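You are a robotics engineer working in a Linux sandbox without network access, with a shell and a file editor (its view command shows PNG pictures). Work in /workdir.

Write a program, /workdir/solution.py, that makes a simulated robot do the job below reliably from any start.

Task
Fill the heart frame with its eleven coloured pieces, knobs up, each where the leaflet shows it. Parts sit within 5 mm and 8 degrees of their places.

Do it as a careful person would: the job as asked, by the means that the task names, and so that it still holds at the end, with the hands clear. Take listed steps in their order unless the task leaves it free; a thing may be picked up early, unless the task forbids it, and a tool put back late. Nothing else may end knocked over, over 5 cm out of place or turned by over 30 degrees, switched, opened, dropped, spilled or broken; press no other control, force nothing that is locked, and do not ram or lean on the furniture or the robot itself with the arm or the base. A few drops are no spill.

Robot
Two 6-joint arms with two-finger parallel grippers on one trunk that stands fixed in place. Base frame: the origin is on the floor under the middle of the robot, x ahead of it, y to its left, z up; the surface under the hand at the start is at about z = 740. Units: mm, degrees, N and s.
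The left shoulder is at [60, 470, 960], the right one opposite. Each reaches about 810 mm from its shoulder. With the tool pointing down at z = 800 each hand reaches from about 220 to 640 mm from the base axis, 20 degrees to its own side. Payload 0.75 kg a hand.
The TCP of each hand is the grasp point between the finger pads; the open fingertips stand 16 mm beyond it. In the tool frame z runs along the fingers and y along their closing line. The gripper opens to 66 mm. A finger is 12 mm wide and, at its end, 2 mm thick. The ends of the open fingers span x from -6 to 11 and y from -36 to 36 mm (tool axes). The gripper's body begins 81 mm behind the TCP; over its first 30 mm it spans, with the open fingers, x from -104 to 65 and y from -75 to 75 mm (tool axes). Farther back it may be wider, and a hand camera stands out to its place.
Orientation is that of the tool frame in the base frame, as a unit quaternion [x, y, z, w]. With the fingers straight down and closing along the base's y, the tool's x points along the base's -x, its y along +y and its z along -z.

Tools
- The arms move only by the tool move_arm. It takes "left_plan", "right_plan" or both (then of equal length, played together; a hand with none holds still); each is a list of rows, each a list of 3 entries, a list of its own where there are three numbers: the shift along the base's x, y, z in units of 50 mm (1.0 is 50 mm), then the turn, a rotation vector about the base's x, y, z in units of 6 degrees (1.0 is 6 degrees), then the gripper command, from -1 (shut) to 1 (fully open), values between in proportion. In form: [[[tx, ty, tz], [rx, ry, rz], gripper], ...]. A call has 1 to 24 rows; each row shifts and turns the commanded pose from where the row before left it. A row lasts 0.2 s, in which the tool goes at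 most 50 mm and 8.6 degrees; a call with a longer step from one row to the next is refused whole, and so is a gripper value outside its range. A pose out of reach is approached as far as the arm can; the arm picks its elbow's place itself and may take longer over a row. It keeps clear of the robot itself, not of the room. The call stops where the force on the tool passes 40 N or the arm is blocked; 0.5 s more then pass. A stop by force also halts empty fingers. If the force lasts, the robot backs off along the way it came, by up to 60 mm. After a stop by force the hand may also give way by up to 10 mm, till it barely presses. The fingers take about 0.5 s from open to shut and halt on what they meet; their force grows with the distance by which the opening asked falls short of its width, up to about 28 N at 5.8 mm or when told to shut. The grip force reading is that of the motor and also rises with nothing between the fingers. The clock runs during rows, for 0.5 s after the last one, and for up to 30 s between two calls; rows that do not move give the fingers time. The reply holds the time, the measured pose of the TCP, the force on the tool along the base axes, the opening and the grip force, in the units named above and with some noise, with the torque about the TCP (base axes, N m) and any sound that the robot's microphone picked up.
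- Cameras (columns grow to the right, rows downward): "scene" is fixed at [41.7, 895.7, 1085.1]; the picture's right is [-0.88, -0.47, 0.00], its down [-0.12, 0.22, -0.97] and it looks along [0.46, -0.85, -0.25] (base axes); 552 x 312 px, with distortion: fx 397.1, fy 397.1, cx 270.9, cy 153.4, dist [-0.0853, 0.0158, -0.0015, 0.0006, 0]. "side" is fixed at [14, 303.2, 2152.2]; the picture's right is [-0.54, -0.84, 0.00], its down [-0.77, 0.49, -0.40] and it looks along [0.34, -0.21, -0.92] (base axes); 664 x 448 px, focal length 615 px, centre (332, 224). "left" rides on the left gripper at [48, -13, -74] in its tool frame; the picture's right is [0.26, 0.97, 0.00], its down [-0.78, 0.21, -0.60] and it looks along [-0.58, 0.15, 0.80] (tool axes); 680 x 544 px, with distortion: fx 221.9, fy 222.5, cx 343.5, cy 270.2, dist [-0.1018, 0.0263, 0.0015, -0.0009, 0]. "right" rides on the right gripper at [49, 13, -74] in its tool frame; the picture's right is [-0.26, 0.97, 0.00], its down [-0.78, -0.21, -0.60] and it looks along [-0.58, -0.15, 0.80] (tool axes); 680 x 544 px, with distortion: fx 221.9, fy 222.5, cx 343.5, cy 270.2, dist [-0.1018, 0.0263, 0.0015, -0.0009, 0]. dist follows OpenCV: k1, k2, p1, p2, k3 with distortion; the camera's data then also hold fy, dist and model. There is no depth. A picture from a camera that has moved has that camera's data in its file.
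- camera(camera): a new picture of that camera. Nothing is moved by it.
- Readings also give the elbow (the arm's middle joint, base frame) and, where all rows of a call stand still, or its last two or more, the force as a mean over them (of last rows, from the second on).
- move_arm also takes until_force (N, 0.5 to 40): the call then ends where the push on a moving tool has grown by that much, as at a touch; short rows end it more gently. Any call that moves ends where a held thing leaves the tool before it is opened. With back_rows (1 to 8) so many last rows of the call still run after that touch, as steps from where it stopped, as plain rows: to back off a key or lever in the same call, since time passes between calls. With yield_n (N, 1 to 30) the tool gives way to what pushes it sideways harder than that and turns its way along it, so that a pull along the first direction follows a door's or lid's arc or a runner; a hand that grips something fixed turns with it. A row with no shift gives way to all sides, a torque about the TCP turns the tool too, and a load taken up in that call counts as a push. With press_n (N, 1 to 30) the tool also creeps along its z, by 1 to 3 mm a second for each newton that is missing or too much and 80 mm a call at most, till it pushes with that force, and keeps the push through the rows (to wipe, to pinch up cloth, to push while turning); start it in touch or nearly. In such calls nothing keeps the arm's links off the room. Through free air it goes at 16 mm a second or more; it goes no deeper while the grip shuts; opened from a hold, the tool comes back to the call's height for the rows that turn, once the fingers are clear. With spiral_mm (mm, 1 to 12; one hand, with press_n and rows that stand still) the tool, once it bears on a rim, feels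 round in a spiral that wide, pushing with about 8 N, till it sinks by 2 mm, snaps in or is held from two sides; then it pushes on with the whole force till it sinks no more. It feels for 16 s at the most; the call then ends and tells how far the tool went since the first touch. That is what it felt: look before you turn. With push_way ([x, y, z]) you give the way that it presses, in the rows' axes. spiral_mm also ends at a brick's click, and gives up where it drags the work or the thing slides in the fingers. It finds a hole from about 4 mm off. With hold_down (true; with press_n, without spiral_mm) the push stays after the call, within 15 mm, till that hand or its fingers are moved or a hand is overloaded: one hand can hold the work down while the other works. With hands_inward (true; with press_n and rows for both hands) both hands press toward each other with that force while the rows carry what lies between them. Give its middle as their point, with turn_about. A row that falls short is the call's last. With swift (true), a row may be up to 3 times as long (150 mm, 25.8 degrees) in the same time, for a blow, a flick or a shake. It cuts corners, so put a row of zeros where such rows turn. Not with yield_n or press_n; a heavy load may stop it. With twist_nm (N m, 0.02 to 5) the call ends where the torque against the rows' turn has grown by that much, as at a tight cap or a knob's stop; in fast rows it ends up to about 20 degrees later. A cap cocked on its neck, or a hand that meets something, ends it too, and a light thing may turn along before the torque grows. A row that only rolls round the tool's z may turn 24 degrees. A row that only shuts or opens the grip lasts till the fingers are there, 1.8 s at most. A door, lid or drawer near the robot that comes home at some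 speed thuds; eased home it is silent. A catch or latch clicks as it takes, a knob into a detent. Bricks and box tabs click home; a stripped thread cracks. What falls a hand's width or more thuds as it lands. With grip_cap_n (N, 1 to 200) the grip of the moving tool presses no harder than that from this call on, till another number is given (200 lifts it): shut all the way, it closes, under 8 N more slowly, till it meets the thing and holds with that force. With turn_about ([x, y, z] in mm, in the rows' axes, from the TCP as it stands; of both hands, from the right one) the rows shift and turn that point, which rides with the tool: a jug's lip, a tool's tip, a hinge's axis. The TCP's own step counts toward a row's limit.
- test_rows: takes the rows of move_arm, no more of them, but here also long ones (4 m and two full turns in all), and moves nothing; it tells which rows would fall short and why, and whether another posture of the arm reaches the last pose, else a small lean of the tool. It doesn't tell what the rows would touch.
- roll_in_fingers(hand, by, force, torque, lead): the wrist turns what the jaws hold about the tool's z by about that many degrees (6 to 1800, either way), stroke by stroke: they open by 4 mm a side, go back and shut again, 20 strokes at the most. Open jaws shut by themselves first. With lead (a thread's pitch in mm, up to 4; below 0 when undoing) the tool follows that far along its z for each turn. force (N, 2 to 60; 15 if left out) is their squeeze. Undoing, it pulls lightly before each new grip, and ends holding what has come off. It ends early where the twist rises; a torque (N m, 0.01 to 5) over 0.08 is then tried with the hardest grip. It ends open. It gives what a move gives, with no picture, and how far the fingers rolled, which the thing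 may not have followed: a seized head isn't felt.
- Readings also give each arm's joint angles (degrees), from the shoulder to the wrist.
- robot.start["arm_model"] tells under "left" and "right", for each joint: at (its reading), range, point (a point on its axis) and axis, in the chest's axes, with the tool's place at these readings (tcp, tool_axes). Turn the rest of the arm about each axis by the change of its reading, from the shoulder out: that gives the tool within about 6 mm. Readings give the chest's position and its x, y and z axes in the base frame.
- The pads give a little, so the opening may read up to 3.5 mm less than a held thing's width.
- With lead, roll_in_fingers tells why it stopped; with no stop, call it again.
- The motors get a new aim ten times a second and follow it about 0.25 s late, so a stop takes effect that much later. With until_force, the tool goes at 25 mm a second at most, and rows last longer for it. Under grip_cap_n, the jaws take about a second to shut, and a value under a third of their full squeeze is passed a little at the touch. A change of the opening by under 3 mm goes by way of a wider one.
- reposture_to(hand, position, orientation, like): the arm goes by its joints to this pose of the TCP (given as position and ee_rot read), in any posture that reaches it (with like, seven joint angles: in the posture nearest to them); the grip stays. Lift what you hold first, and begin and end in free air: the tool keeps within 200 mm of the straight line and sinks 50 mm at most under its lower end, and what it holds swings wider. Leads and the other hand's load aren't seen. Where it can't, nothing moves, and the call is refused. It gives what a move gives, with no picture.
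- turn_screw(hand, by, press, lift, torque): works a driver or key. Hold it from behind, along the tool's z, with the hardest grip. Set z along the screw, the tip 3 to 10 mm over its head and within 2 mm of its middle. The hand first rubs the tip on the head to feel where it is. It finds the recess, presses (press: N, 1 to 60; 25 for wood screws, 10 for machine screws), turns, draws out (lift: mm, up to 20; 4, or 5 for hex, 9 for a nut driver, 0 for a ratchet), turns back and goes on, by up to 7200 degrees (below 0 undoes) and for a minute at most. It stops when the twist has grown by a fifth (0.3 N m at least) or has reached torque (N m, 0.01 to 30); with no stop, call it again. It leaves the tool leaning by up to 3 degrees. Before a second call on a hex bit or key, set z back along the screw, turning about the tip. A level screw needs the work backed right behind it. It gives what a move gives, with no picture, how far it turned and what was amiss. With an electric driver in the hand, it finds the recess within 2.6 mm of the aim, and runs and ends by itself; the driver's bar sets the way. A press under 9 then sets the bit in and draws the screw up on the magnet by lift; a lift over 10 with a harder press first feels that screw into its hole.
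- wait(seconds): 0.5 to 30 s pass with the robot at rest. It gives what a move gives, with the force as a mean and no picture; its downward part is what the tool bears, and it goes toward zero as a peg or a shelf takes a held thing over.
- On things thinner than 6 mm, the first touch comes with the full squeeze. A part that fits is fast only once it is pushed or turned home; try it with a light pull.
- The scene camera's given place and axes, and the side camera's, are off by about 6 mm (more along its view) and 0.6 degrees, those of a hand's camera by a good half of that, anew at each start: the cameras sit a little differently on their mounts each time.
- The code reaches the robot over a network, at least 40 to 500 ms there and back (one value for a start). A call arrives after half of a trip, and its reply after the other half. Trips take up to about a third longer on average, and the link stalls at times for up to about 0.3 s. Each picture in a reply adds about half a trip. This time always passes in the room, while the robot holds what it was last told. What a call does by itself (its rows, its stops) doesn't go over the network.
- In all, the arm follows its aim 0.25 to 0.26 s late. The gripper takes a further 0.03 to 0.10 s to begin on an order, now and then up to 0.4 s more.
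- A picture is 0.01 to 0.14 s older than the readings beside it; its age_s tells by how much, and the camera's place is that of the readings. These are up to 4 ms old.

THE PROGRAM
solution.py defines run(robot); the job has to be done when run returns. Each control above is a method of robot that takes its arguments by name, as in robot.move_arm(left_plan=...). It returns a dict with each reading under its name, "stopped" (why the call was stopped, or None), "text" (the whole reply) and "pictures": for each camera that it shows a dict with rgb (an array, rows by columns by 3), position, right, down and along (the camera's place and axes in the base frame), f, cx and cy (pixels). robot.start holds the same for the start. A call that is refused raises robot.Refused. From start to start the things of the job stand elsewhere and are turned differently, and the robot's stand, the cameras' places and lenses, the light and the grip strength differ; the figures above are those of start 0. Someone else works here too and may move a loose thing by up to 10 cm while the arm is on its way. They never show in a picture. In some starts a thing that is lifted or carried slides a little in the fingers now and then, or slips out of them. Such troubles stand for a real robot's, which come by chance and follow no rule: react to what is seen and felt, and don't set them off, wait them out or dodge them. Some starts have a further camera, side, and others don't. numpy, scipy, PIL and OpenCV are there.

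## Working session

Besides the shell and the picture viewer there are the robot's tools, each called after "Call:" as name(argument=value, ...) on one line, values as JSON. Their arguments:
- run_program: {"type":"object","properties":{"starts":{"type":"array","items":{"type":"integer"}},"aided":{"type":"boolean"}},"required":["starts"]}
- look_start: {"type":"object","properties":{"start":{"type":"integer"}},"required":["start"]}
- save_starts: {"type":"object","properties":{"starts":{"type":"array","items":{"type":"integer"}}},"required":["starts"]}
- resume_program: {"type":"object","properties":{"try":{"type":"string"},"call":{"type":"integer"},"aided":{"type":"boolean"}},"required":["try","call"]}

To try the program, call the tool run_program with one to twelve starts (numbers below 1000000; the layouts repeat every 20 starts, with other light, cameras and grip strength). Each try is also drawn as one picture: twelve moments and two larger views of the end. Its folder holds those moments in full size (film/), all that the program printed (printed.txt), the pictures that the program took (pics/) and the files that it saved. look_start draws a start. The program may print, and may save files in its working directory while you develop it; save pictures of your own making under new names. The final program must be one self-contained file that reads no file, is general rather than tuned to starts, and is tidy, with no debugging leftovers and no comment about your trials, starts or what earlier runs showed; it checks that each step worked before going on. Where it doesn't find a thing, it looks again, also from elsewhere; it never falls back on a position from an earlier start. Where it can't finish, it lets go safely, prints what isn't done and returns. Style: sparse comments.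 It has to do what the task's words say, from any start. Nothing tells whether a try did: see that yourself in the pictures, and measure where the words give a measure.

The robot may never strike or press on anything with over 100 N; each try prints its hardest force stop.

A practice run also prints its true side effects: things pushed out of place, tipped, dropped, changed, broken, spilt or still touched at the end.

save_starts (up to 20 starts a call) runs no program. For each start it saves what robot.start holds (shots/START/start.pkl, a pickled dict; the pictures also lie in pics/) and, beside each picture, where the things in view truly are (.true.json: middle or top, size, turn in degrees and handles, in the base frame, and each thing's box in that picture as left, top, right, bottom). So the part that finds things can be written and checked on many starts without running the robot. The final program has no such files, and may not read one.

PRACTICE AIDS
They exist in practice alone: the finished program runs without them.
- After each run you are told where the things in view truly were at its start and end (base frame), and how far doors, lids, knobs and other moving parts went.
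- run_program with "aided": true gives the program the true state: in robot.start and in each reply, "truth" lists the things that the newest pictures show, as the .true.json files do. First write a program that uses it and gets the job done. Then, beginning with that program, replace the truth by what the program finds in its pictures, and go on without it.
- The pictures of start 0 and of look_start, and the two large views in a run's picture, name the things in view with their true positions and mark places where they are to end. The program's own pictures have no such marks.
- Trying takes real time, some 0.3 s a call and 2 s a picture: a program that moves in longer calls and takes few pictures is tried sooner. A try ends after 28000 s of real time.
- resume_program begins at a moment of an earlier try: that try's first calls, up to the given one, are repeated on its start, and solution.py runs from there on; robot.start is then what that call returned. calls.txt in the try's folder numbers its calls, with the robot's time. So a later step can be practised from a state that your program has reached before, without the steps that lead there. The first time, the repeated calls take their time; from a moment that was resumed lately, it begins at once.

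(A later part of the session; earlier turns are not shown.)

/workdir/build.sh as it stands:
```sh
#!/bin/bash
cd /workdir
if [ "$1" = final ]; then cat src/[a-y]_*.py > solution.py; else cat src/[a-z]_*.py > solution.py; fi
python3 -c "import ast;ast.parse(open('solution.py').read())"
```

```bash
cd /workdir && cat src/e_planner.py src/z_debug.py dg.sh ev.py
```

```text
def leaned(lean):
    return about("y", np.pi - np.asarray(lean))


def raised(tool, by):
    return pose((0, 0, by)) @ tool


class Planner:
    """Chooses hands, grasps, spots and routes that are in reach and clear of everything."""
    BETWEEN_HANDS = 330, 0, TABLE
    YAWS, LEANS = np.arange(0, 360, 10) * DEG, np.arange(-30, 36, 5) * DEG
    LIMITS = np.array([(-150, -60, 22, -125, 14, -166), (150, 78.5, 150, 125, 120, 166)]) * DEG
    EASY = np.array([(-110, -40, 45, -70, 32, -125), (110, 68, 135, 70, 110, 125)]) * DEG
    BODY = np.array([(x, y, z) for xs, z in (((-104, -50, 10, 65), -81), ((-135, -30, 70), -130), ((-100, 60), -210))
                     for x in xs for y in (-75, -25, 25, 75)]
                    + [(66, -30, -58), (66, 30, -58), (-26, -60, -52), (-26, 60, -52)], float)

    def __init__(self, world):
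        self.world, self.tabletop = world, None
        sines, cosines = np.sin(self.LEANS), np.cos(self.LEANS)
        heights = PLATE + 3 + 7 * cosines + np.maximum(7 * sines, -4.2 * sines)
        self.grasps = (about("z", self.YAWS)[:, None] @ flat(0, 0, heights) @ leaned(self.LEANS) @ pose(-PAD))
        self.awkward = np.square(self.LEANS / DEG / np.where(self.LEANS > 0, 16, 20))

    def mark_tabletop(self):
        """Only the ground between the things is known to be table."""
        world = self.world
        points = [place(world.where(name), lifted(SHAPES[name].outline, 0))[:, :2]
                  for name in world.known(["frame", *PIECES])]
        self.tabletop = hull(np.vstack(points))

    def strain(self, hand, tools, opening=0.0, handled=None, slack=0.0):
        """How uneasy tool poses are; infinite where they are out of reach or touch something."""
        world, arm = self.world, self.world.kinematics[hand]
        joints = arm.joints(tools)
        below, above = ((joints - easy) / (limit - easy) for easy, limit in zip(self.EASY, self.LIMITS))
        tight = [np.maximum(below, above).clip(0)]
        body = place(tools, self.BODY)
        tight.append((58 - body[..., 2].min(-1, keepdims=True) + TABLE) / 20)
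        tight.append((170 - norm(body[..., :2] - arm.shoulder[:2], axis=-1).min(-1, keepdims=True)) / 70)
        if "leaflet" in world.poses:
            planes = Leaflet.solid @ inv(world.poses["leaflet"])
            tight.append((50 - outside(planes, body).min(-1, keepdims=True)) / 35)
        knobs = [place(world.where(name), np.array([(0, 0, KNOB_TOP - 1)]))[0]
                 for name in world.known(PIECES) if name != handled and name not in world.holder]
        if knobs:
            knobs = place(inv(tools), np.array(knobs))
            knobs[..., 1] = np.abs(knobs[..., 1]) - opening / 2
            gap = np.minimum(*(outside(part, knobs) for part in Fingers.parts[:2])) - KNOB_RADIUS
            tight.append((8 - gap.min(-1, keepdims=True)) / 7)
        tight = np.concatenate(tight, -1).clip(0)
        return np.where(tight.max(-1) > 1 + slack, np.inf, 4 * np.square(tight).sum(-1))

    def grasp_costs(self, hand, name, at, opening):
        tools = at[..., None, None, :, :] @ self.grasps
        return self.strain(hand, tools, opening, name) + 0.3 * self.strain(hand, raised(tools, HOVER), slack=0.1)

    def route(self, hand, start, goal, cargo=None):
        """Tool poses from start to goal, turning the way that the roll joint allows; None if there are none."""
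        world, arm = self.world, self.world.kinematics[hand]
        ends = np.array([start, goal])
        joints = arm.joints(ends)
        rough = joints[:, 0] - joints[:, 5]
        yaws = rough + wrap(heading(ends) - rough)
        rests = about("z", -yaws) @ ends
        swing = twist(inv(rests[0]) @ rests[1])[3:]
        count = int(max(norm(goal[:3, 3] - start[:3, 3]) / 28, np.hypot(yaws[1] - yaws[0], norm(swing)) / (7 * DEG))) + 2
        even = np.linspace(0, 1, count + 1)[1:]
        share = 0.6 * even + 0.4 * even ** 2 * (3 - 2 * even)
        best = np.inf, None
        for pivot, pace, bulge in product((0, arm.hand), (1, 0.5, 2), ((0, 0), (-60, 0), (-130, 0), (60, 0))):
            tools = about("z", yaws[0] + share ** pace * (yaws[1] - yaws[0])) @ rests[0] @ pose(turn=np.outer(share, swing))
            anchors = ends[:, :3, 3] - pivot * ends[:, :3, 2] * (1, 1, 0)
            tools[:, :3, 3] = (anchors[0] + np.outer(share, anchors[1] - anchors[0]) + pivot * tools[:, :3, 2] * (1, 1, 0)
                               + np.outer(4 * share * (1 - share), (*bulge, 0)))
            cost = self.strain(hand, tools, slack=0.25).mean() + abs(bulge[0]) / 60 + 0.3 * (pace != 1) + pivot / 500
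            if np.abs(np.diff(arm.joints(tools), axis=0)).max() > 45 * DEG:
                continue
            if cargo:
                cost += max(0, outside(self.tabletop, tools[:, :2, 3]).max()) / 10
                if "leaflet" in world.poses:
                    planes = Leaflet.solid @ inv(world.poses["leaflet"])
                    cost += 2 * max(0, PIECES[cargo].radius + 20 - outside(planes, tools[:, :3, 3] - (0, 0, 30)).min())
            if cost < best[0]:
                best = cost, tools
            if best[0] < 1:
                break
        return best[1]

    def free_spots(self, name):
        world, radius = self.world, PIECES[name].radius
        spots = np.array(list(product(np.arange(200, 700, 25), np.arange(-500, 501, 25), [TABLE])))
        frame, margin = (world.poses["frame"], 12) if "frame" in world.poses else (world.last_seen["frame"], 100)
        gaps = [-outside(self.tabletop, spots[:, :2]) + radius / 2,
                heart_distance(place(inv(frame), spots), OUTER) - margin]
        if "leaflet" in world.poses:
            gaps.append(outside(Leaflet.solid @ inv(world.poses["leaflet"]), spots + (0, 0, 60)) - 50)
        gaps += [outside(PIECES[other].sides, place(inv(world.where(other)), spots)[:, :2]) - 12
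                 for other in world.known(PIECES) if other != name]
        return spots[np.min(gaps, 0) > radius]

    def transfer(self, name, goal, opening, may_stage=True):
        """The hand, the grasp and where the piece goes next: its goal, or a spot where it can be taken anew."""
        at, goals = self.world.where(name), goal @ PIECES[name].twins
        taking = {hand: self.grasp_costs(hand, name, at, opening) + self.awkward for hand in HANDS}
        leaving = {hand: 2 * self.grasp_costs(hand, name, goals, RELEASE) for hand in HANDS}
        options = []
        for hand in HANDS:
            turns = np.abs(wrap(heading(goals) - heading(at)))[:, None, None]
            costs = taking[hand] + leaving[hand] + 0.3 * turns
            for twin, yaw, lean in zip(*np.unravel_index(np.argsort(costs, None)[:12], costs.shape)):
                options.append((costs[twin, yaw, lean], hand, self.grasps[yaw, lean], goals[twin], True))
        least = min(option[0] for option in options)
        spots = self.free_spots(name) if may_stage and least > 7 else np.zeros((0, 3))
        handy = np.minimum(norm(spots - goal[:3, 3], axis=1), norm(spots - self.BETWEEN_HANDS, axis=1))
        for spot in spots[np.argsort(handy)[:90:2]]:
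            there = {hand: self.grasp_costs(hand, name, pose(spot), OPENING) for hand in HANDS}
            for turn, yaw in enumerate(self.YAWS):
                shifted = {hand: np.roll(there[hand], -turn, 0) for hand in HANDS}
                onward = min((shifted[hand] + leaving[hand] + self.awkward).min() for hand in HANDS)
                for hand in HANDS:
                    costs = taking[hand] + shifted[hand] + 0.3 * abs(wrap(yaw - heading(at)))
                    options.append((6 + onward + costs.min(), hand, self.grasps[summit(-costs)], flat(*spot, yaw), False))
        for cost, hand, grasp, target, final in sorted(options, key=lambda option: option[0])[:25]:
            if np.isfinite(cost) and self.route(hand, raised(at @ grasp, HOVER), raised(target @ grasp, HOVER),
                                                name) is not None:
                return hand, grasp, target, final
        raise Setback("it is out of reach")

    def parking(self, name, hand):
        """A free spot nearby for the piece in a hand."""
        at, held = self.world.where(name), self.world.poses[name]
        spots = self.free_spots(name)
        targets = pose(spots)[:, None] @ about("z", heading(at) + self.YAWS)
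        costs = (self.strain(hand, targets @ inv(held), OPENING, name, slack=0.2) + np.abs(wrap(self.YAWS))
                 + norm(spots - at[:3, 3], axis=1)[:, None] / 60)
        if not np.isfinite(costs).any():
            raise Setback("there is no spot to put it down")
        return targets[summit(-costs)]

    def viewpoint(self, point, distance, yaw, hands=HANDS):
        """A hand and a tool pose whose camera looks down on a point, turned about as asked."""
        tools = (flat(*point, TABLE) @ about("z", self.YAWS)[:, None] @ leaned(self.LEANS)
                 @ pose((-40, 0, 74 - distance)))
        costs = np.array([self.strain(hand, tools) + 0.5 * self.awkward
                          + 4 * np.square(wrap(self.YAWS - yaw))[:, None] for hand in hands])
        best = summit(-costs)
        if not np.isfinite(costs[best]):
            raise Setback("no camera can look there")
        return hands[best[0]], tools[best[1:]]

    def gaps(self, name, poses, neighbours):
        """The room between a piece at some poses and each of its neighbours."""
        piece, gaps = PIECES[name], []
        for other in neighbours:
            relative, shape = inv(self.world.where(other)) @ poses, PIECES[other]
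            pairs = ((place(relative, lifted(piece.outline, 0)), shape.sides),
                     (place(inv(relative), lifted(shape.outline, 0)), piece.sides))
            gaps.append(np.max([(corners[..., :2] @ sides[:, :2].T + sides[:, 2]).min(-2).max(-1)
                                for corners, sides in pairs], 0))
        return gaps

    def drop_pose(self, name, slot, neighbours):
        """The pose near a slot that leaves the most room to the rim and to the pieces that are in."""
        shifts = np.arange(-3, 3.1, 0.25)
        steps = np.array(list(product(shifts, shifts, np.array([-1, -0.5, 0, 0.5, 1]) * DEG)))
        trials = slot @ flat(steps[:, 0], steps[:, 1], 0, steps[:, 2])
        corners = place(inv(self.world.poses["frame"]) @ trials, lifted(PIECES[name].outline, 0))
        gaps = np.minimum([INSET - heart_distance(corners, POCKET).max(1), *self.gaps(name, trials, neighbours)], 2.5)
        merit = gaps.min(0) + 0.2 * gaps.sum(0) - 0.03 * np.square(steps * (1, 1, 2 / DEG)).sum(1)
        return trials[merit.argmax()]


import pickle, time, traceback, copy
np.set_printoptions(precision=1, suppress=True, linewidth=200)
LOG = dict(calls=[], sees=[], marks=[])
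class Proxy:
    def __init__(s, r): s.r = r; s.start = r.start; s.Refused = r.Refused; s.n = 0; s.t = 0
    def __getattr__(s, k):
        def f(**kw):
            o = getattr(s.r, k)(**kw); s.n += 1; s.t = o.get('t', s.t)
            e = {a: b for a, b in o.items() if a not in ('pictures', 'text')}
            e['pictures'] = {c: {a: b for a, b in p.items() if a != 'rgb'} for c, p in o.get('pictures', {}).items()}
            LOG['calls'].append((k, kw, e)); s.last = e
            if o.get('stopped'): print('   !!', s.n, o['stopped'])
            return o
        return f
DBG = open('debug.txt', 'w'); _print = print
def print(*a): _print(*a); say('PRINT', *a)
def say(*a): _print(f'[{PX.n} {PX.t:.0f}s]', *a, file=DBG, flush=True)
def snap(w): return dict(poses=copy.deepcopy(w.poses), values=copy.deepcopy(w.values), holder=dict(w.holder), posture=dict(w.posture), covariance=w.covariance.copy())
def fmt(T): return np.r_[T[:3, 3], heading(T) / DEG, tilt(T) / DEG]
def hook(cls, name):
    def deco(g):
        f = getattr(cls, name); setattr(cls, name, lambda *a, **k: g(f, *a, **k))
    return deco
@hook(Arm, 'look')
def _(f, s):
    v = f(s); v.n = PX.n; v.width = s.width; return v
@hook(World, 'see')
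def _(f, s, view, names=SHAPES, focus=None):
    if names is SHAPES: LOG['sees'].append((view.n, view.hand, view.reading, view.width, snap(s)))
    r = f(s, view, names, focus)
    if names is SHAPES:
        say('  see', view.hand[0], ' '.join(f'{n[:3]}{"" if x.good else "!"}{x.quality*100:.0f}' + (f'(s{x.surprise:.0f})' if getattr(x, 'surprise', 0) > 3.5 else '') for n, x in r.items() if x.extent > 45),
            *[f'| {n[:3]} off {fmt(inv(JOB.slot(n)) @ s.where(n))} held {twist(s.poses[n])[:3]}' for n in s.holder if 'frame' in s.poses])
    return r
@hook(World, 'shifted')
def _(f, s, view, name, c):
    r = f(s, view, name, c)
    if r: say('  LOOSENED', name)
    return r
@hook(World, 'find')
def _(f, s, name, views, *a):
    r = f(s, name, views, *a); say('find' if r or len(a) < 3 else 'norival', name, [getattr(v, 'n', 0) for v in views][-1], fmt(s.poses[name]) if r else 'NOT FOUND'); return r
@hook(World, 'find_leaflet')
def _(f, s, *a):
    r = f(s, *a); say('find leaflet', fmt(s.poses['leaflet']) if r else 'NOT FOUND'); return r
@hook(Planner, 'transfer')
def _(f, s, name, *a):
    r = f(s, name, *a); say('PLAN', name, r[0], 'lean', round(np.arcsin(-r[1][2, 0]) / DEG), 'final' if r[3] else f'stage {fmt(r[2])}', 'from', fmt(s.world.where(name))); return r
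@hook(Job, 'align')
def _(f, s, hand, goal, point, *a):
    n = PX.n; u = np.repeat([1, DEG], 3); m = s.miss(hand, goal, point) / u; r = f(s, hand, goal, point, *a); say('  align', PX.n - n, m, '->', s.miss(hand, goal, point) / u); return r
@hook(Job, 'lower')
def _(f, s, name, hand, at):
    n = PX.n; r = f(s, name, hand, at); say('  lower', PX.n - n, 'OK' if r else 'BLOCKED', fmt(inv(at) @ s.tool(hand) @ s.world.poses[name]), PX.last[hand + '_contact_force']); return r
@hook(Job, 'advance')
def _(f, s, name):
    f(s, name); say('DONE' if name in s.placed else 'STAGED', name, fmt(inv(s.slot(name)) @ s.world.where(name)) if name in s.world.poses and 'frame' in s.world.poses else '')
@hook(Job, 'inspect')
def _(f, s):
    f(s)
    say('INSPECT', *[n[:3] + ('' if n in s.placed else '!') + (' %.1f' % norm((inv(s.slot(n)) @ s.world.where(n))[:3, 3]) if n in s.world.poses and 'frame' in s.world.poses else '') for n in PIECES])
@hook(Job, '__init__')
def _(f, s, robot):
    global JOB
    JOB = s; f(s, robot)
_run = run
def run(robot):
    global PX
    PX = Proxy(robot); t = time.process_time()
    LOG['start'] = robot.start
    try: _run(PX)
    except Exception: print('CRASH', traceback.format_exc())
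    finally:
        say('cpu', round(time.process_time() - t), 'bands', [a.lag[12:] / DEG * 10 for a in JOB.arms.values()])
        LOG['end'] = snap(JOB.world); pickle.dump(LOG, open('log.pkl', 'wb'))
#!/bin/bash
# short digest of debug logs: dg.sh 009
for d in /workdir/runs/$1*; do echo "== $d"; awk '/PLAN/{p=1} p||/NOT FOUND/' $d/debug.txt | grep -e PRINT -e BLOCKED -e LOOSENED -e '!!' -e ' find ' -e INSPECT | cut -c1-170; done
from truth import *
def track(L):
    T={};out=[]
    for i,c in enumerate([(0,0,L['start'])]+L['calls']):
        for t in c[2].get('truth') or []:
            n,p=true_pose(t);T[n]=p
        out.append(dict(T))
    return out
def offs(T):
    r={}
    for n in PIECES:
        if n not in T: continue
        s=T['frame']@flat(*PIECES[n].slot,FLOOR)@PIECES[n].twins;s=s[np.abs(wrap(heading(s)-heading(T[n]))).argmin()];o=inv(s)@T[n];r[n]=np.r_[o[:3,3],heading(o)/DEG]
    return r
if __name__=='__main__':
  for d in sorted(sum([glob.glob(f'/workdir/runs/{a}*') for a in sys.argv[1:]],[])):
    L=pickle.load(open(d+'/log.pkl','rb'));tr=track(L)
    if 'frame' not in tr[-1]: continue
    o=offs(tr[-1]);print(d.split('/')[-1],' '.join(f'{n[:3]} {norm(v[:2]):.1f}/{v[3]:.0f}'+(f'z{v[2]:.0f}' if abs(v[2])>.6 else '') for n,v in o.items()))
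```

```bash
cd /workdir && cat src/f_job.py
```

```text
class Job:
    AREA = (500, 0), (320, 700)

    def __init__(self, robot):
        kinematics = {hand: Kinematics(robot.start, hand) for hand in HANDS}
        self.arms = {hand: Arm(robot, hand, kinematics[hand]) for hand in HANDS}
        self.world = World(kinematics)
        self.planner = Planner(self.world)
        self.parked, self.placed, self.in_the_way = set(), set(), set()

    def tool(self, hand):
        return self.world.tool(hand, self.arms[hand].reading)

    def move(self, hand, tools, free=True):
        arm = self.arms[hand]
        self.parked.discard(hand)
        arm.follow([arm.kinematics.joints(self.world.reading_for(hand, tool)) for tool in tools], free)

    def glide(self, hand, goal, step=8.0, free=True):
        start = self.tool(hand)
        change = twist(inv(start) @ goal)
        count = int(max(norm(change[:3]) / step, norm(change[3:]) / (4 * DEG))) + 1
        self.move(hand, moved(start, np.outer(np.arange(1, count + 1) / count, change)), free)

    def miss(self, hand, goal, point):
        """How far a point of the tool is from its goal, and the turn still needed, in base axes."""
        tool = self.tool(hand)
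        return np.r_[(goal - tool)[:3] @ np.r_[point, 1], twist(goal @ inv(tool))[3:]]

    def align(self, hand, goal, point, across, upward):
        """Brings a point of the tool to its goal; the last of the way is made without the sticky shoulder."""
        arm = self.arms[hand]
        allowed = np.array([across, across, upward, 1.4 * DEG, 1.4 * DEG, 0.8 * DEG])
        for _ in range(4):
            miss = self.miss(hand, goal, point)
            if (np.abs(miss) < allowed).all():
                break
            if norm(miss[:2]) > 3 or (np.abs(miss) > allowed)[2:5].any():
                self.glide(hand, goal)
                continue
            joints = arm.kinematics.joints(arm.reading)
            axes = np.kron(np.eye(2), self.tool(hand)[:3, :3])
            slope = axes @ adjoint(pose(-point)) @ arm.kinematics.jacobian(joints) * (1, 0, 1, 1, 1, 1) / allowed[:, None]
            step = np.linalg.solve(slope.T @ slope + np.eye(6) / (2 * DEG) ** 2, slope.T @ (miss / allowed))
            arm.follow([joints + step])
        return (np.abs(self.miss(hand, goal, point)) < 1.5 * allowed).all()

    def rise(self, hand):
        tool = self.tool(hand)
        lack = TABLE + HOVER + 15 - place(tool, PAD[None])[0, 2]
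        if lack > 8:
            self.glide(hand, raised(tool, lack + 5), 12)

    def travel(self, hand, goal, cargo=None):
        for other in set(HANDS) - {hand}:
            self.park(other)
        self.fly(hand, goal, cargo)

    def fly(self, hand, goal, cargo=None):
        self.rise(hand)
        start = self.tool(hand)
        path = self.planner.route(hand, start, goal, cargo)
        if path is None and cargo is None:
            home = self.home(hand)
            legs = [self.planner.route(hand, start, home), self.planner.route(hand, home, goal)]
            path = None if any(leg is None for leg in legs) else np.concatenate(legs)
        if path is None:
            raise Setback("there is no clear way")
        self.move(hand, path)

    def home(self, hand):
        return pose(self.arms[hand].kinematics.shoulder + (270, 0, 10)) @ leaned(0)

    def park(self, hand):
        if hand not in self.parked:
            self.fly(hand, self.home(hand))
            self.parked.add(hand)

    def look_at(self, point, distance, yaw):
        """A picture from above; a hand that holds a piece takes it itself."""
        cargo = next(iter(self.world.holder), None)
        hand, tool = self.planner.viewpoint(point, distance, yaw, [*self.world.holder.values()] or HANDS)
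        if not cargo:
            self.arms[hand].grip = 1
        self.travel(hand, tool, cargo)
        return self.arms[hand].look()

    def sweep(self, yaw=0.0):
        """Pictures of the whole work area."""
        views = []
        for hand, side in zip(HANDS, (1, -1)):
            self.arms[hand].grip = 1
            for x, y, lean in ((380, 390, 0), (440, 390, 30), (430, 130, 30), (370, 130, 0)):
                self.travel(hand, flat(x, side * y, TABLE + 220, -side * yaw) @ leaned(lean * DEG))
                views.append(self.arms[hand].look())
        return views

    def find_all(self, views):
        world = self.world
        coloured = [name for name in PIECES if not PIECES[name].grey]
        for names in (coloured, ["frame"], ["leaflet"], PIECES):
            for name in names:
                if name == "leaflet" and name not in world.poses:
                    world.find_leaflet(views, *self.AREA)
                elif name not in world.poses and world.find(name, views, *self.AREA):
                    for view in views:
                        world.see(view, [name])
        return len(world.known()) == len(SHAPES)

    def survey(self):
        for yaw in (0, 50, -35):
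            if self.find_all(self.sweep(yaw * DEG)):
                break
        if "frame" not in self.world.poses:
            raise Setback("the frame wasn't found")
        self.planner.mark_tabletop()

    def search(self, name):
        """Looks for a lost thing around its last place, then everywhere."""
        world, near = self.world, self.world.last_seen.get(name)
        for distance, yaw in ((240, 0), (300, 80), (300, -80)) if near is not None else ():
            view = self.look_at(near[:2, 3], distance, yaw * DEG)
            world.see(view)
            if world.find(name, [view], near[:2, 3], (240, 240)):
                return
        for yaw in (0, 50) if not world.holder else ():
            if world.find(name, self.sweep(yaw * DEG), *self.AREA):
                return
        raise Setback(f"the {name} wasn't found")

    def follow_frame(self):
        """Finds a frame that has been moved; the pieces in it are expected to have gone along."""
        world = self.world
        before = world.last_seen["frame"]
        self.search("frame")
        for name in world.known(self.placed):
            world.put(name, world.poses["frame"] @ inv(before) @ world.poses[name], spread(3, 0.5, 0.3, 2))

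    def slot(self, name):
        """The piece's place in the frame, turned as near as its symmetry allows to how it lies."""
        slots = self.world.poses["frame"] @ flat(*PIECES[name].slot, FLOOR) @ PIECES[name].twins
        return slots[np.abs(wrap(heading(slots) - heading(self.world.where(name)))).argmin()]

    def seated(self, name):
        if len(self.world.known([name, "frame"])) < 2 or name in self.in_the_way:
            return False
        off = inv(self.slot(name)) @ self.world.where(name)
        return norm(off[:2, 3]) < 4 and abs(off[2, 3]) < 2.5 and tilt(off) < 4 * DEG and abs(heading(off)) < 5 * DEG

    def check_grip(self, name, hand):
        if not self.arms[hand].holds():
            raise Setback("it slipped out")

    def sight_piece(self, name, hand, doubt):
        world, view = self.world, self.arms[hand].look()
        expected = world.where(name)
        world.loosen(name, doubt)
        world.confirm(view, name)
        if name not in world.poses or norm((world.where(name) - expected)[:3, 3]) > 20:
            raise Setback("it isn't where it was")

    def pick(self, name, hand, grasp, opening):
        world, arm = self.world, self.arms[hand]
        arm.grip = 1
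        self.travel(hand, raised(world.where(name) @ grasp, HOVER + 5))
        self.sight_piece(name, hand, spread(1.5, 0, 0, 2))
        arm.grip = opening / 33 - 1
        self.glide(hand, world.where(name) @ pose((0, 0, 23)) @ grasp, 12)
        self.sight_piece(name, hand, spread(0.7, 0, 0, 1))
        self.align(hand, world.where(name) @ pose((0, 0, 21)) @ grasp, PAD, 1.5, 4)
        self.glide(hand, world.where(name) @ pose((0, 0, 1)) @ grasp)
        self.align(hand, world.where(name) @ grasp, PAD, 1, 1.5)
        arm.open(0)
        if not arm.holds():
            raise Setback("the fingers missed the knob")
        world.attach(name, hand, arm.reading)
        self.in_the_way.discard(name)
        self.glide(hand, raised(self.tool(hand), 14), 5)
        self.rise(hand)
        self.sight_held(name, hand)

    def sight_held(self, name, hand, strict=True):
        """Measures how the piece sits in the fingers, and whatever else is in view."""
        world = self.world
        self.check_grip(name, hand)
        world.loosen_held(name, spread(0.2, 0.2, 0.3, 0.3))
        view = self.arms[hand].look()
        if world.shifted(view, name, world.slackness(name)):
            world.loosen(name, world.slackness(name))
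        fits = world.see(view, focus=name)
        if strict and not fits[name].good and not PIECES[name].grey:
            raise Setback("it can't be made out in the fingers")
        return fits

    def carrying(self, name, at):
        """The tool pose that brings the held piece to a pose."""
        return at @ inv(self.world.poses[name])

    def offset(self, name, hand, at):
        return (inv(at) @ self.tool(hand) @ self.world.poses[name])[:3, 3]

    def lower(self, name, hand, at):
        """Lowers the held piece till it stands at a pose; false if it bears on something higher."""
        for depth in (1, 2.5, 4):
            self.glide(hand, self.carrying(name, raised(at, -depth)), 4, free=False)
            self.check_grip(name, hand)
            if self.offset(name, hand, at)[2] < 1:
                return True
        return self.offset(name, hand, at)[2] < 2.5

    def let_go(self, name, hand, opening, height=None):
        world, arm = self.world, self.arms[hand]
        world.detach(name, arm.reading)
        world.loosen(name, spread(1.2, 2, 3, 1.5))
        if height is not None:
            world.rest(name, height)
        arm.open(opening)
        self.glide(hand, raised(self.tool(hand), 24), 5)

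    def set_down(self, name, hand, spot):
        self.travel(hand, self.carrying(name, raised(spot, HOVER)), name)
        self.sight_held(name, hand, strict=False)
        self.glide(hand, self.carrying(name, raised(spot, 8)))
        self.let_go(name, hand, OPENING, TABLE if self.lower(name, hand, spot) else None)

    def frame_stayed(self, fits):
        """Judges by the frame and the pieces in it; a frame that has gone is looked for."""
        shown = [fits[name] for name in self.world.known(["frame", *self.placed]) if fits[name].extent > 45]
        if sum((fit.quality - 0.55) * fit.extent for fit in shown) >= 0:
            return True
        self.world.forget("frame")
        self.follow_frame()
        return False

    def sight_frame(self, name, hand):
        if not self.frame_stayed(self.sight_held(name, hand)):
            raise Setback("the frame wasn't where it was")

    def line_up(self, name, hand, attempt):
        """Brings the held piece just over its gap and gives the pose to go down to; later attempts feel around."""
        world = self.world
        reach = 0 if attempt < 2 else 0.5 * attempt ** 0.7
        aside = pose((reach * np.cos(2.4 * attempt), reach * np.sin(2.4 * attempt), 0))

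        def over(height):
            return raised(self.planner.drop_pose(name, self.slot(name), world.known(self.placed)) @ aside, height)

        self.glide(hand, self.carrying(name, over(PLATE + 5.5)))
        for _ in range(4):
            self.sight_frame(name, hand)
            before = self.tool(hand)
            there = self.align(hand, self.carrying(name, over(PLATE + 4)), world.poses[name][:3, 3], 0.6, 2.3)
            if there and norm((self.tool(hand) - before)[:2, 3]) < 2.5:
                break
        return over(4)

    def snug(self, name, hand):
        """Slides a piece that has entered its gap against its neighbours, and sets it on the floor."""
        slot = self.slot(name)
        push = self.world.poses["frame"][:3, :2] @ PIECES[name].snug
        height = min(2.5, self.offset(name, hand, slot)[2] - 0.5)
        self.glide(hand, self.carrying(name, raised(pose(3 * push) @ slot, height)), 2, free=False)
        return self.lower(name, hand, pose(push) @ slot @ pose(self.offset(name, hand, slot) * (1, 1, 0)))

    def insert(self, name, hand, target):
        world = self.world
        self.travel(hand, self.carrying(name, raised(target, HOVER - FLOOR)), name)
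        self.sight_frame(name, hand)
        for attempt in range(6):
            down = self.lower(name, hand, self.line_up(name, hand, attempt)) and self.snug(name, hand)
            world.loosen("frame", spread(0.3, 0, 0, 0.1))
            for other in world.known(self.placed):
                world.loosen(other, spread(0.6, 0, 0, 0.7))
            if down:
                self.let_go(name, hand, RELEASE, TABLE + FLOOR)
                self.arms[hand].grip = 1
                self.rise(hand)
                self.sight_piece(name, hand, spread(0.5, 0, 0, 0.5))
                return
            self.glide(hand, raised(self.tool(hand), 16), 5)
            world.loosen(name, 0.1 * world.slackness(name))
        self.blame_neighbour(name)
        raise Setback("it doesn't go in")

    def blame_neighbour(self, name):
        """The piece that reaches farthest into the gap is to be set anew."""
        neighbours = self.world.known(self.placed)
        gap, worst = min(zip(self.planner.gaps(name, self.slot(name), neighbours), neighbours), default=(1, None))
        if gap < 0:
            self.placed.remove(worst)
            self.in_the_way.add(worst)

    def unload(self, name, hand, here):
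        """Puts a held piece on a free spot or, as a last resort, straight down."""
        world, arm = self.world, self.arms[hand]
        arm.play([arm.aim] * 2)
        world.advance(hand, arm.reading)
        if not arm.holds():
            world.forget(name)
        elif here:
            at = world.where(name)
            self.lower(name, hand, raised(at, TABLE - at[2, 3]))
            self.let_go(name, hand, RELEASE)
        else:
            self.set_down(name, hand, self.planner.parking(name, hand))

    def recover(self):
        """Leaves the hands empty and up after a setback."""
        for attempt in range(5):
            try:
                for name, hand in list(self.world.holder.items()):
                    self.unload(name, hand, attempt > 2)
                for hand, arm in self.arms.items():
                    if arm.grip < -0.9:
                        arm.open(RELEASE)
                    self.rise(hand)
                return
            except Setback as setback:
                print(f"While recovering: {setback}")

    def advance(self, name):
        """One step for a piece: into its place, or to a spot from where it can get there."""
        world = self.world
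        if "frame" not in world.poses:
            self.follow_frame()
        if name not in world.poses:
            self.search(name)
        if not self.seated(name):
            opening = RELEASE + 4 if world.crowded(name, world.where(name)) else OPENING
            hand, grasp, target, final = self.planner.transfer(name, self.slot(name), opening)
            self.pick(name, hand, grasp, opening)
            if final:
                self.insert(name, hand, target)
            else:
                self.set_down(name, hand, target)
        if self.seated(name):
            self.placed.add(name)

    def inspect(self):
        """Looks at the frame from two sides, and closely at each piece that isn't plainly in its place."""
        world, plain = self.world, set()
        for yaw in (-50, 50):
            view = self.look_at(place(world.poses["frame"], np.array([(0, 12, 0)]))[0, :2], 230, yaw * DEG)
            fits = world.see(view)
            if self.frame_stayed(fits):
                plain |= {name for name in self.placed - plain
                          if fits[name].good and not world.shifted(view, name, spread(3, 4, 5, 4))}
        for name in sorted(self.placed - plain):
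            world.confirm(self.look_at(world.where(name)[:2, 3], 170, 0), name)
        self.placed = {name for name in PIECES if self.seated(name)}

    def fill(self):
        tries = Counter()
        while due := [name for name in PIECES if name not in self.placed and tries[name] < 8]:
            tries[due[0]] += 1
            try:
                self.advance(due[0])
            except Setback as setback:
                print(f"{due[0]}: {setback}")
                self.recover()

    def work(self):
        self.survey()
        for _ in range(3):
            self.fill()
            if "frame" in self.world.poses:
                self.inspect()
            if len(self.placed) == len(PIECES):
                return

    def finish(self):
        self.recover()
        for hand in HANDS:
            try:
                self.park(hand)
            except Setback as setback:
                print(f"The {hand} hand stays where it is: {setback}")
        missing = [name for name in PIECES if name not in self.placed]
        print("Not in place: " + ", ".join(missing) if missing else "All eleven pieces are in place.")


def run(robot):
    job = Job(robot)
    try:
        job.work()
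    except (Setback, robot.Refused) as setback:
        print(f"Stopped early: {setback}")
    job.finish()
```

```bash
cd /workdir && ./build.sh && wc -l solution.py && ls runs | tail -15
```

```text
1637 solution.py
005_start0
006_start0
007_start0
008_start21
008_start22
008_start23
008_start24
009_start25
009_start26
009_start27
009_start28
009_start29
009_start30
009_start31
009_start44
```

Call:
run_program(starts=[32,33,34,35,36,37,38,39], aided=true)

```text
start 32: the program ran to its end; ended at 738 s after 440 calls; force stops 0; side effects: none; picture: runs/010_start32/film.png
truly, at the start (base frame, mm): heart frame middle [411.0, -106.0, 747.0], turned -91.0 degrees; red square middle [569.0, -347.0, 754.0], turned -95.0 degrees; yellow triangle middle [337.0, 125.0, 754.0], turned -108.0 degrees; blue rhomboid middle [462.0, 258.0, 754.0], turned -64.0 degrees; white triangle middle [552.0, -448.0, 754.0], turned -32.0 degrees; green triangle middle [527.0, 103.0, 754.0], turned -113.0 degrees; purple triangle middle [305.0, -493.0, 754.0], turned 48.0 degrees; orange quadrant middle [588.0, 320.0, 754.0], turned -95.0 degrees; teal wedge middle [328.0, 220.0, 754.0], turned 21.0 degrees; pink wedge middle [470.0, -305.0, 754.0], turned 51.0 degrees; black quadrant middle [430.0, 100.0, 754.0], turned -116.0 degrees; brown quadrant middle [342.0, -339.0, 754.0], turned 0.0 degrees; leaflet middle [691.0, -49.0, 873.0], turned -87.0 degrees
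truly, at the end (base frame, mm): heart frame middle [411.0, -106.0, 747.0], turned -91.0 degrees; red square middle [359.0, -105.0, 760.0], turned -91.0 degrees; yellow triangle middle [378.0, -146.0, 760.0], turned -92.0 degrees; blue rhomboid middle [420.0, -125.0, 760.0], turned -91.0 degrees; white triangle middle [461.0, -107.0, 760.0], turned -91.0 degrees; green triangle middle [381.0, -66.0, 760.0], turned -91.0 degrees; purple triangle middle [421.0, -64.0, 760.0], turned -91.0 degrees; orange quadrant middle [438.0, -176.0, 760.0], turned -92.0 degrees; teal wedge middle [469.0, -170.0, 760.0], turned -92.0 degrees; pink wedge middle [470.0, -129.0, 760.0], turned -92.0 degrees; black quadrant middle [472.0, -66.0, 760.0], turned -91.0 degrees; brown quadrant middle [443.0, -36.0, 760.0], turned -92.0 degrees
brown quadrant: it slipped out
   !! 252 stopped in row 1 (right hand): the held thing left the tool; the commanded pose is now the measured one
While recovering: the right arm was stopped: stopped in row 1 (right hand): the held thing left the tool; the commanded pose is now the measured one
All eleven pieces are in place.

start 33: the program ran to its end; ended at 578 s after 392 calls; force stops 0; side effects: none; picture: runs/010_start33/film.png
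truly, at the start (base frame, mm): heart frame middle [439.0, -84.0, 747.0], turned -80.0 degrees; red square middle [658.0, -363.0, 754.0], turned 87.0 degrees; yellow triangle middle [340.0, 136.0, 754.0], turned -2.0 degrees; blue rhomboid middle [551.0, 330.0, 754.0], turned -90.0 degrees; white triangle middle [425.0, -432.0, 754.0], turned -174.0 degrees; green triangle middle [575.0, 152.0, 754.0], turned -129.0 degrees; purple triangle middle [448.0, -316.0, 754.0], turned 85.0 degrees; orange quadrant middle [407.0, 313.0, 754.0], turned 158.0 degrees; teal wedge middle [302.0, 233.0, 754.0], turned 65.0 degrees; pink wedge middle [543.0, -295.0, 754.0], turned -45.0 degrees; black quadrant middle [459.0, 145.0, 754.0], turned 61.0 degrees; brown quadrant middle [335.0, -300.0, 754.0], turned 8.0 degrees; leaflet middle [749.0, -46.0, 873.0], turned -91.0 degrees
truly, at the end (base frame, mm): heart frame middle [439.0, -84.0, 747.0], turned -80.0 degrees; red square middle [388.0, -92.0, 760.0], turned 100.0 degrees; yellow triangle middle [414.0, -129.0, 760.0], turned -81.0 degrees; blue rhomboid middle [451.0, -102.0, 760.0], turned -81.0 degrees; white triangle middle [489.0, -76.0, 760.0], turned -82.0 degrees; green triangle middle [401.0, -48.0, 760.0], turned -81.0 degrees; purple triangle middle [441.0, -41.0, 760.0], turned -81.0 degrees; orange quadrant middle [479.0, -148.0, 760.0], turned -81.0 degrees; teal wedge middle [508.0, -136.0, 760.0], turned -81.0 degrees; pink wedge middle [502.0, -96.0, 760.0], turned -80.0 degrees; black quadrant middle [491.0, -34.0, 760.0], turned -80.0 degrees; brown quadrant middle [457.0, -10.0, 760.0], turned -81.0 degrees
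All eleven pieces are in place.

start 34: the program ran to its end; ended at 1081 s after 701 calls; force stops 0; side effects: none; picture: runs/010_start34/film.png
truly, at the start (base frame, mm): heart frame middle [328.0, -86.0, 747.0], turned -88.0 degrees; red square middle [520.0, -507.0, 754.0], turned 40.0 degrees; yellow triangle middle [285.0, 124.0, 754.0], turned 12.0 degrees; blue rhomboid middle [399.0, 244.0, 754.0], turned -108.0 degrees; white triangle middle [266.0, -504.0, 754.0], turned -14.0 degrees; green triangle middle [507.0, 112.0, 754.0], turned -101.0 degrees; purple triangle middle [469.0, -376.0, 754.0], turned 76.0 degrees; orange quadrant middle [629.0, 233.0, 754.0], turned -162.0 degrees; teal wedge middle [333.0, 362.0, 754.0], turned 56.0 degrees; pink wedge middle [417.0, -266.0, 754.0], turned -131.0 degrees; black quadrant middle [292.0, 228.0, 754.0], turned -50.0 degrees; brown quadrant middle [279.0, -356.0, 754.0], turned -87.0 degrees; leaflet middle [660.0, -174.0, 873.0], turned -88.0 degrees
truly, at the end (base frame, mm): heart frame middle [328.0, -86.0, 747.0], turned -88.0 degrees; red square middle [277.0, -88.0, 760.0], turned 2.0 degrees; yellow triangle middle [299.0, -127.0, 760.0], turned -88.0 degrees; blue rhomboid middle [338.0, -104.0, 760.0], turned -88.0 degrees; white triangle middle [378.0, -84.0, 760.0], turned -88.0 degrees; green triangle middle [295.0, -46.0, 760.0], turned -88.0 degrees; purple triangle middle [335.0, -44.0, 760.0], turned -88.0 degrees; orange quadrant middle [360.0, -154.0, 760.0], turned -88.0 degrees; teal wedge middle [390.0, -146.0, 760.0], turned -89.0 degrees; pink wedge middle [390.0, -104.0, 760.0], turned -87.0 degrees; black quadrant middle [386.0, -45.0,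 760.0], turned -88.0 degrees; brown quadrant middle [357.0, -14.0, 760.0], turned -88.0 degrees
iangle: the right arm fell short
purple triangle: the right arm fell short
purple triangle: the right arm fell short
purple triangle: the right arm fell short
blue rhomboid: the right arm fell short
blue rhomboid: the right arm fell short
blue rhomboid: the right arm fell short
blue rhomboid: the right arm fell short
blue rhomboid: the right arm fell short
blue rhomboid: the right arm fell short
blue rhomboid: the right arm fell short
blue rhomboid: the right arm fell short
white triangle: the right arm fell short
white triangle: the right arm fell short
white triangle: the right arm fell short
white triangle: the right arm fell short
white triangle: the right arm fell short
white triangle: the right arm fell short
white triangle: the right arm fell short
white triangle: the right arm fell short
brown quadrant: the right arm fell short
brown quadrant: the right arm fell short
brown quadrant: the right arm fell short
brown quadrant: the right arm fell short
brown quadrant: the right arm fell short
brown quadrant: the right arm fell short
brown quadrant: the right arm fell short
brown quadrant: the right arm fell short
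orange quadrant: the right arm fell short
orange quadrant: the right arm fell short
orange quadrant: the right arm fell short
orange quadrant: the right arm fell short
orange quadrant: the right arm fell short
orange quadrant: the right arm fell short
orange quadrant: the right arm fell short
orange quadrant: the right arm fell short
black quadrant: the right arm fell short
black quadrant: the right arm fell short
black quadrant: the right arm fell short
black quadrant: the right arm fell short
black quadrant: the right arm fell short
black quadrant: the right arm fell short
black quadrant: the right arm fell short
black quadrant: the right arm fell short
teal wedge: the right arm fell short
teal wedge: the right arm fell short
teal wedge: the right arm fell short
teal wedge: the right arm fell short
teal wedge: the right arm fell short
teal wedge: the right arm fell short
teal wedge: the right arm fell short
teal wedge: the right arm fell short
pink wedge: the right arm fell short
pink wedge: it can't be made out in the fingers
pink wedge: it can't be made out in the fingers
pink wedge: it can't be made out in the fingers
pink wedge: it can't be made out in the fingers
pink wedge: it can't be made out in the fingers
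pink wedge: it can't be made out in the fingers
pink wedge: it can't be made out in the fingers
All eleven pieces are in place.

start 35: the program ran to its end; ended at 642 s after 392 calls; force stops 0; side effects: none; picture: runs/010_start35/film.png
truly, at the start (base frame, mm): heart frame middle [408.0, -85.0, 747.0], turned 170.0 degrees; red square middle [488.0, -300.0, 754.0], turned 102.0 degrees; yellow triangle middle [339.0, 307.0, 754.0], turned 162.0 degrees; blue rhomboid middle [540.0, 353.0, 754.0], turned -26.0 degrees; white triangle middle [330.0, -445.0, 754.0], turned 22.0 degrees; green triangle middle [647.0, 212.0, 754.0], turned 66.0 degrees; purple triangle middle [465.0, -422.0, 754.0], turned 126.0 degrees; orange quadrant middle [452.0, 245.0, 754.0], turned 130.0 degrees; teal wedge middle [371.0, 96.0, 754.0], turned 99.0 degrees; pink wedge middle [303.0, -341.0, 754.0], turned -140.0 degrees; black quadrant middle [469.0, 141.0, 754.0], turned -10.0 degrees; brown quadrant middle [510.0, -537.0, 754.0], turned -68.0 degrees; leaflet middle [759.0, -114.0, 873.0], turned -103.0 degrees
truly, at the end (base frame, mm): heart frame middle [408.0, -85.0, 747.0], turned 170.0 degrees; red square middle [418.0, -33.0, 760.0], turned 80.0 degrees; yellow triangle middle [375.0, -46.0, 760.0], turned 170.0 degrees; blue rhomboid middle [388.0, -89.0, 760.0], turned -10.0 degrees; white triangle middle [401.0, -133.0, 760.0], turned 170.0 degrees; green triangle middle [454.0, -61.0, 760.0], turned 169.0 degrees; purple triangle middle [448.0, -101.0, 760.0], turned 169.0 degrees; orange quadrant middle [335.0, -100.0, 760.0], turned 170.0 degrees; teal wedge middle [337.0, -131.0, 760.0], turned 170.0 degrees; pink wedge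 middle [378.0, -140.0, 760.0], turned 170.0 degrees; black quadrant middle [439.0, -149.0, 760.0], turned 170.0 degrees; brown quadrant middle [472.0, -126.0, 760.0], turned 170.0 degrees
blue rhomboid: it isn't where it was
All eleven pieces are in place.

start 36: the program ran to its end; ended at 712 s after 448 calls; force stops 0; side effects: none; picture: runs/010_start36/film.png
truly, at the start (base frame, mm): heart frame middle [439.0, -74.0, 747.0], turned -89.0 degrees; red square middle [504.0, -413.0, 754.0], turned 45.0 degrees; yellow triangle middle [362.0, 109.0, 754.0], turned -10.0 degrees; blue rhomboid middle [393.0, 260.0, 754.0], turned 91.0 degrees; white triangle middle [337.0, -537.0, 754.0], turned -108.0 degrees; green triangle middle [490.0, 224.0, 754.0], turned 145.0 degrees; purple triangle middle [316.0, -410.0, 754.0], turned 159.0 degrees; orange quadrant middle [699.0, 241.0, 754.0], turned -119.0 degrees; teal wedge middle [302.0, 192.0, 754.0], turned -83.0 degrees; pink wedge middle [553.0, -305.0, 754.0], turned 21.0 degrees; black quadrant middle [454.0, 121.0, 754.0], turned -98.0 degrees; brown quadrant middle [372.0, -266.0, 754.0], turned -2.0 degrees
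truly, at the end (base frame, mm): heart frame middle [439.0, -74.0, 747.0], turned -89.0 degrees; red square middle [387.0, -75.0, 760.0], turned 1.0 degrees; yellow triangle middle [408.0, -115.0, 760.0], turned -89.0 degrees; blue rhomboid middle [448.0, -94.0, 760.0], turned 91.0 degrees; white triangle middle [489.0, -73.0, 760.0], turned -88.0 degrees; green triangle middle [407.0, -34.0, 760.0], turned -89.0 degrees; purple triangle middle [447.0, -33.0, 760.0], turned -90.0 degrees; orange quadrant middle [469.0, -144.0, 760.0], turned -89.0 degrees; teal wedge middle [499.0, -136.0, 760.0], turned -89.0 degrees; pink wedge middle [499.0, -93.0, 760.0], turned -89.0 degrees; black quadrant middle [499.0, -31.0, 760.0], turned -89.0 degrees; brown quadrant middle [469.0, -3.0, 760.0], turned -89.0 degrees
blue rhomboid: it isn't where it was
All eleven pieces are in place.

start 37: the program ran to its end; ended at 650 s after 407 calls; force stops 0; side effects: none; picture: runs/010_start37/film.png
truly, at the start (base frame, mm): heart frame middle [404.0, 6.0, 747.0], turned -90.0 degrees; red square middle [553.0, -398.0, 754.0], turned 47.0 degrees; yellow triangle middle [319.0, 211.0, 754.0], turned -178.0 degrees; blue rhomboid middle [634.0, 347.0, 754.0], turned 69.0 degrees; white triangle middle [340.0, -305.0, 754.0], turned 28.0 degrees; green triangle middle [501.0, 187.0, 754.0], turned 82.0 degrees; purple triangle middle [531.0, -289.0, 754.0], turned 175.0 degrees; orange quadrant middle [474.0, 331.0, 754.0], turned -62.0 degrees; teal wedge middle [311.0, 423.0, 754.0], turned -26.0 degrees; pink wedge middle [355.0, -175.0, 754.0], turned 67.0 degrees; black quadrant middle [419.0, 224.0, 754.0], turned -108.0 degrees; brown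 quadrant middle [476.0, -201.0, 754.0], turned 3.0 degrees; leaflet middle [717.0, 7.0, 873.0], turned -97.0 degrees
truly, at the end (base frame, mm): heart frame middle [404.0, 6.0, 747.0], turned -90.0 degrees; red square middle [351.0, 6.0, 760.0], turned 90.0 degrees; yellow triangle middle [372.0, -34.0, 760.0], turned -90.0 degrees; blue rhomboid middle [412.0, -15.0, 760.0], turned 90.0 degrees; white triangle middle [452.0, 6.0, 760.0], turned -90.0 degrees; green triangle middle [372.0, 46.0, 760.0], turned -90.0 degrees; purple triangle middle [413.0, 48.0, 760.0], turned -90.0 degrees; orange quadrant middle [434.0, -65.0, 760.0], turned -91.0 degrees; teal wedge middle [463.0, -58.0, 760.0], turned -93.0 degrees; pink wedge middle [464.0, -15.0, 760.0], turned -91.0 degrees; black quadrant middle [464.0, 46.0, 760.0], turned -90.0 degrees; brown quadrant middle [435.0, 76.0, 760.0], turned -91.0 degrees
All eleven pieces are in place.

start 38: the program ran to its end; ended at 702 s after 392 calls; force stops 0; side effects: none; picture: runs/010_start38/film.png
truly, at the start (base frame, mm): heart frame middle [389.0, -86.0, 747.0], turned -86.0 degrees; red square middle [433.0, -516.0, 754.0], turned 18.0 degrees; yellow triangle middle [303.0, 299.0, 754.0], turned -27.0 degrees; blue rhomboid middle [428.0, 233.0, 754.0], turned -37.0 degrees; white triangle middle [567.0, -361.0, 754.0], turned 15.0 degrees; green triangle middle [506.0, 123.0, 754.0], turned -176.0 degrees; purple triangle middle [469.0, -355.0, 754.0], turned 112.0 degrees; orange quadrant middle [660.0, 198.0, 754.0], turned 123.0 degrees; teal wedge middle [371.0, 125.0, 754.0], turned 15.0 degrees; pink wedge middle [581.0, -136.0, 754.0], turned 14.0 degrees;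 black quadrant middle [299.0, 106.0, 754.0], turned -90.0 degrees; brown quadrant middle [314.0, -286.0, 754.0], turned -18.0 degrees; leaflet middle [756.0, -156.0, 873.0], turned -98.0 degrees
truly, at the end (base frame, mm): heart frame middle [389.0, -86.0, 747.0], turned -86.0 degrees; red square middle [337.0, -90.0, 760.0], turned 4.0 degrees; yellow triangle middle [360.0, -129.0, 760.0], turned -86.0 degrees; blue rhomboid middle [400.0, -106.0, 760.0], turned -86.0 degrees; white triangle middle [440.0, -82.0, 760.0], turned -86.0 degrees; green triangle middle [355.0, -49.0, 760.0], turned -87.0 degrees; purple triangle middle [395.0, -44.0, 760.0], turned -87.0 degrees; orange quadrant middle [423.0, -154.0, 760.0], turned -86.0 degrees; teal wedge middle [453.0, -143.0, 760.0], turned -85.0 degrees; pink wedge middle [450.0, -102.0, 760.0], turned -85.0 degrees; black quadrant middle [446.0, -41.0, 760.0], turned -86.0 degrees; brown quadrant middle [415.0, -14.0, 760.0], turned -87.0 degrees
black quadrant: it isn't where it was
All eleven pieces are in place.

start 39: the program ran to its end; ended at 660 s after 387 calls; force stops 0; side effects: none; picture: runs/010_start39/film.png
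truly, at the start (base frame, mm): heart frame middle [466.0, -30.0, 747.0], turned -92.0 degrees; red square middle [459.0, -431.0, 754.0], turned -95.0 degrees; yellow triangle middle [312.0, 202.0, 754.0], turned 0.0 degrees; blue rhomboid middle [429.0, 352.0, 754.0], turned -90.0 degrees; white triangle middle [331.0, -426.0, 754.0], turned -86.0 degrees; green triangle middle [563.0, 158.0, 754.0], turned -63.0 degrees; purple triangle middle [486.0, -297.0, 754.0], turned 93.0 degrees; orange quadrant middle [561.0, 362.0, 754.0], turned 38.0 degrees; teal wedge middle [303.0, 313.0, 754.0], turned -60.0 degrees; pink wedge middle [566.0, -252.0, 754.0], turned 139.0 degrees; black quadrant middle [426.0, 167.0, 754.0], turned -119.0 degrees; brown quadrant middle [324.0, -242.0, 754.0], turned -41.0 degrees; leaflet middle [734.0, -84.0, 873.0], turned -85.0 degrees
truly, at the end (base frame, mm): heart frame middle [466.0, -30.0, 747.0], turned -92.0 degrees; red square middle [413.0, -28.0, 760.0], turned -92.0 degrees; yellow triangle middle [433.0, -70.0, 760.0], turned -92.0 degrees; blue rhomboid middle [474.0, -50.0, 760.0], turned -92.0 degrees; white triangle middle [515.0, -34.0, 760.0], turned -93.0 degrees; green triangle middle [436.0, 12.0, 760.0], turned -93.0 degrees; purple triangle middle [476.0, 10.0, 760.0], turned -93.0 degrees; orange quadrant middle [494.0, -101.0, 760.0], turned -93.0 degrees; teal wedge middle [524.0, -94.0, 760.0], turned -92.0 degrees; pink wedge middle [525.0, -53.0, 760.0], turned -93.0 degrees; black quadrant middle [525.0, 7.0, 760.0], turned -95.0 degrees; brown quadrant middle [499.0, 39.0, 760.0], turned -95.0 degrees
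All eleven pieces are in place.
```

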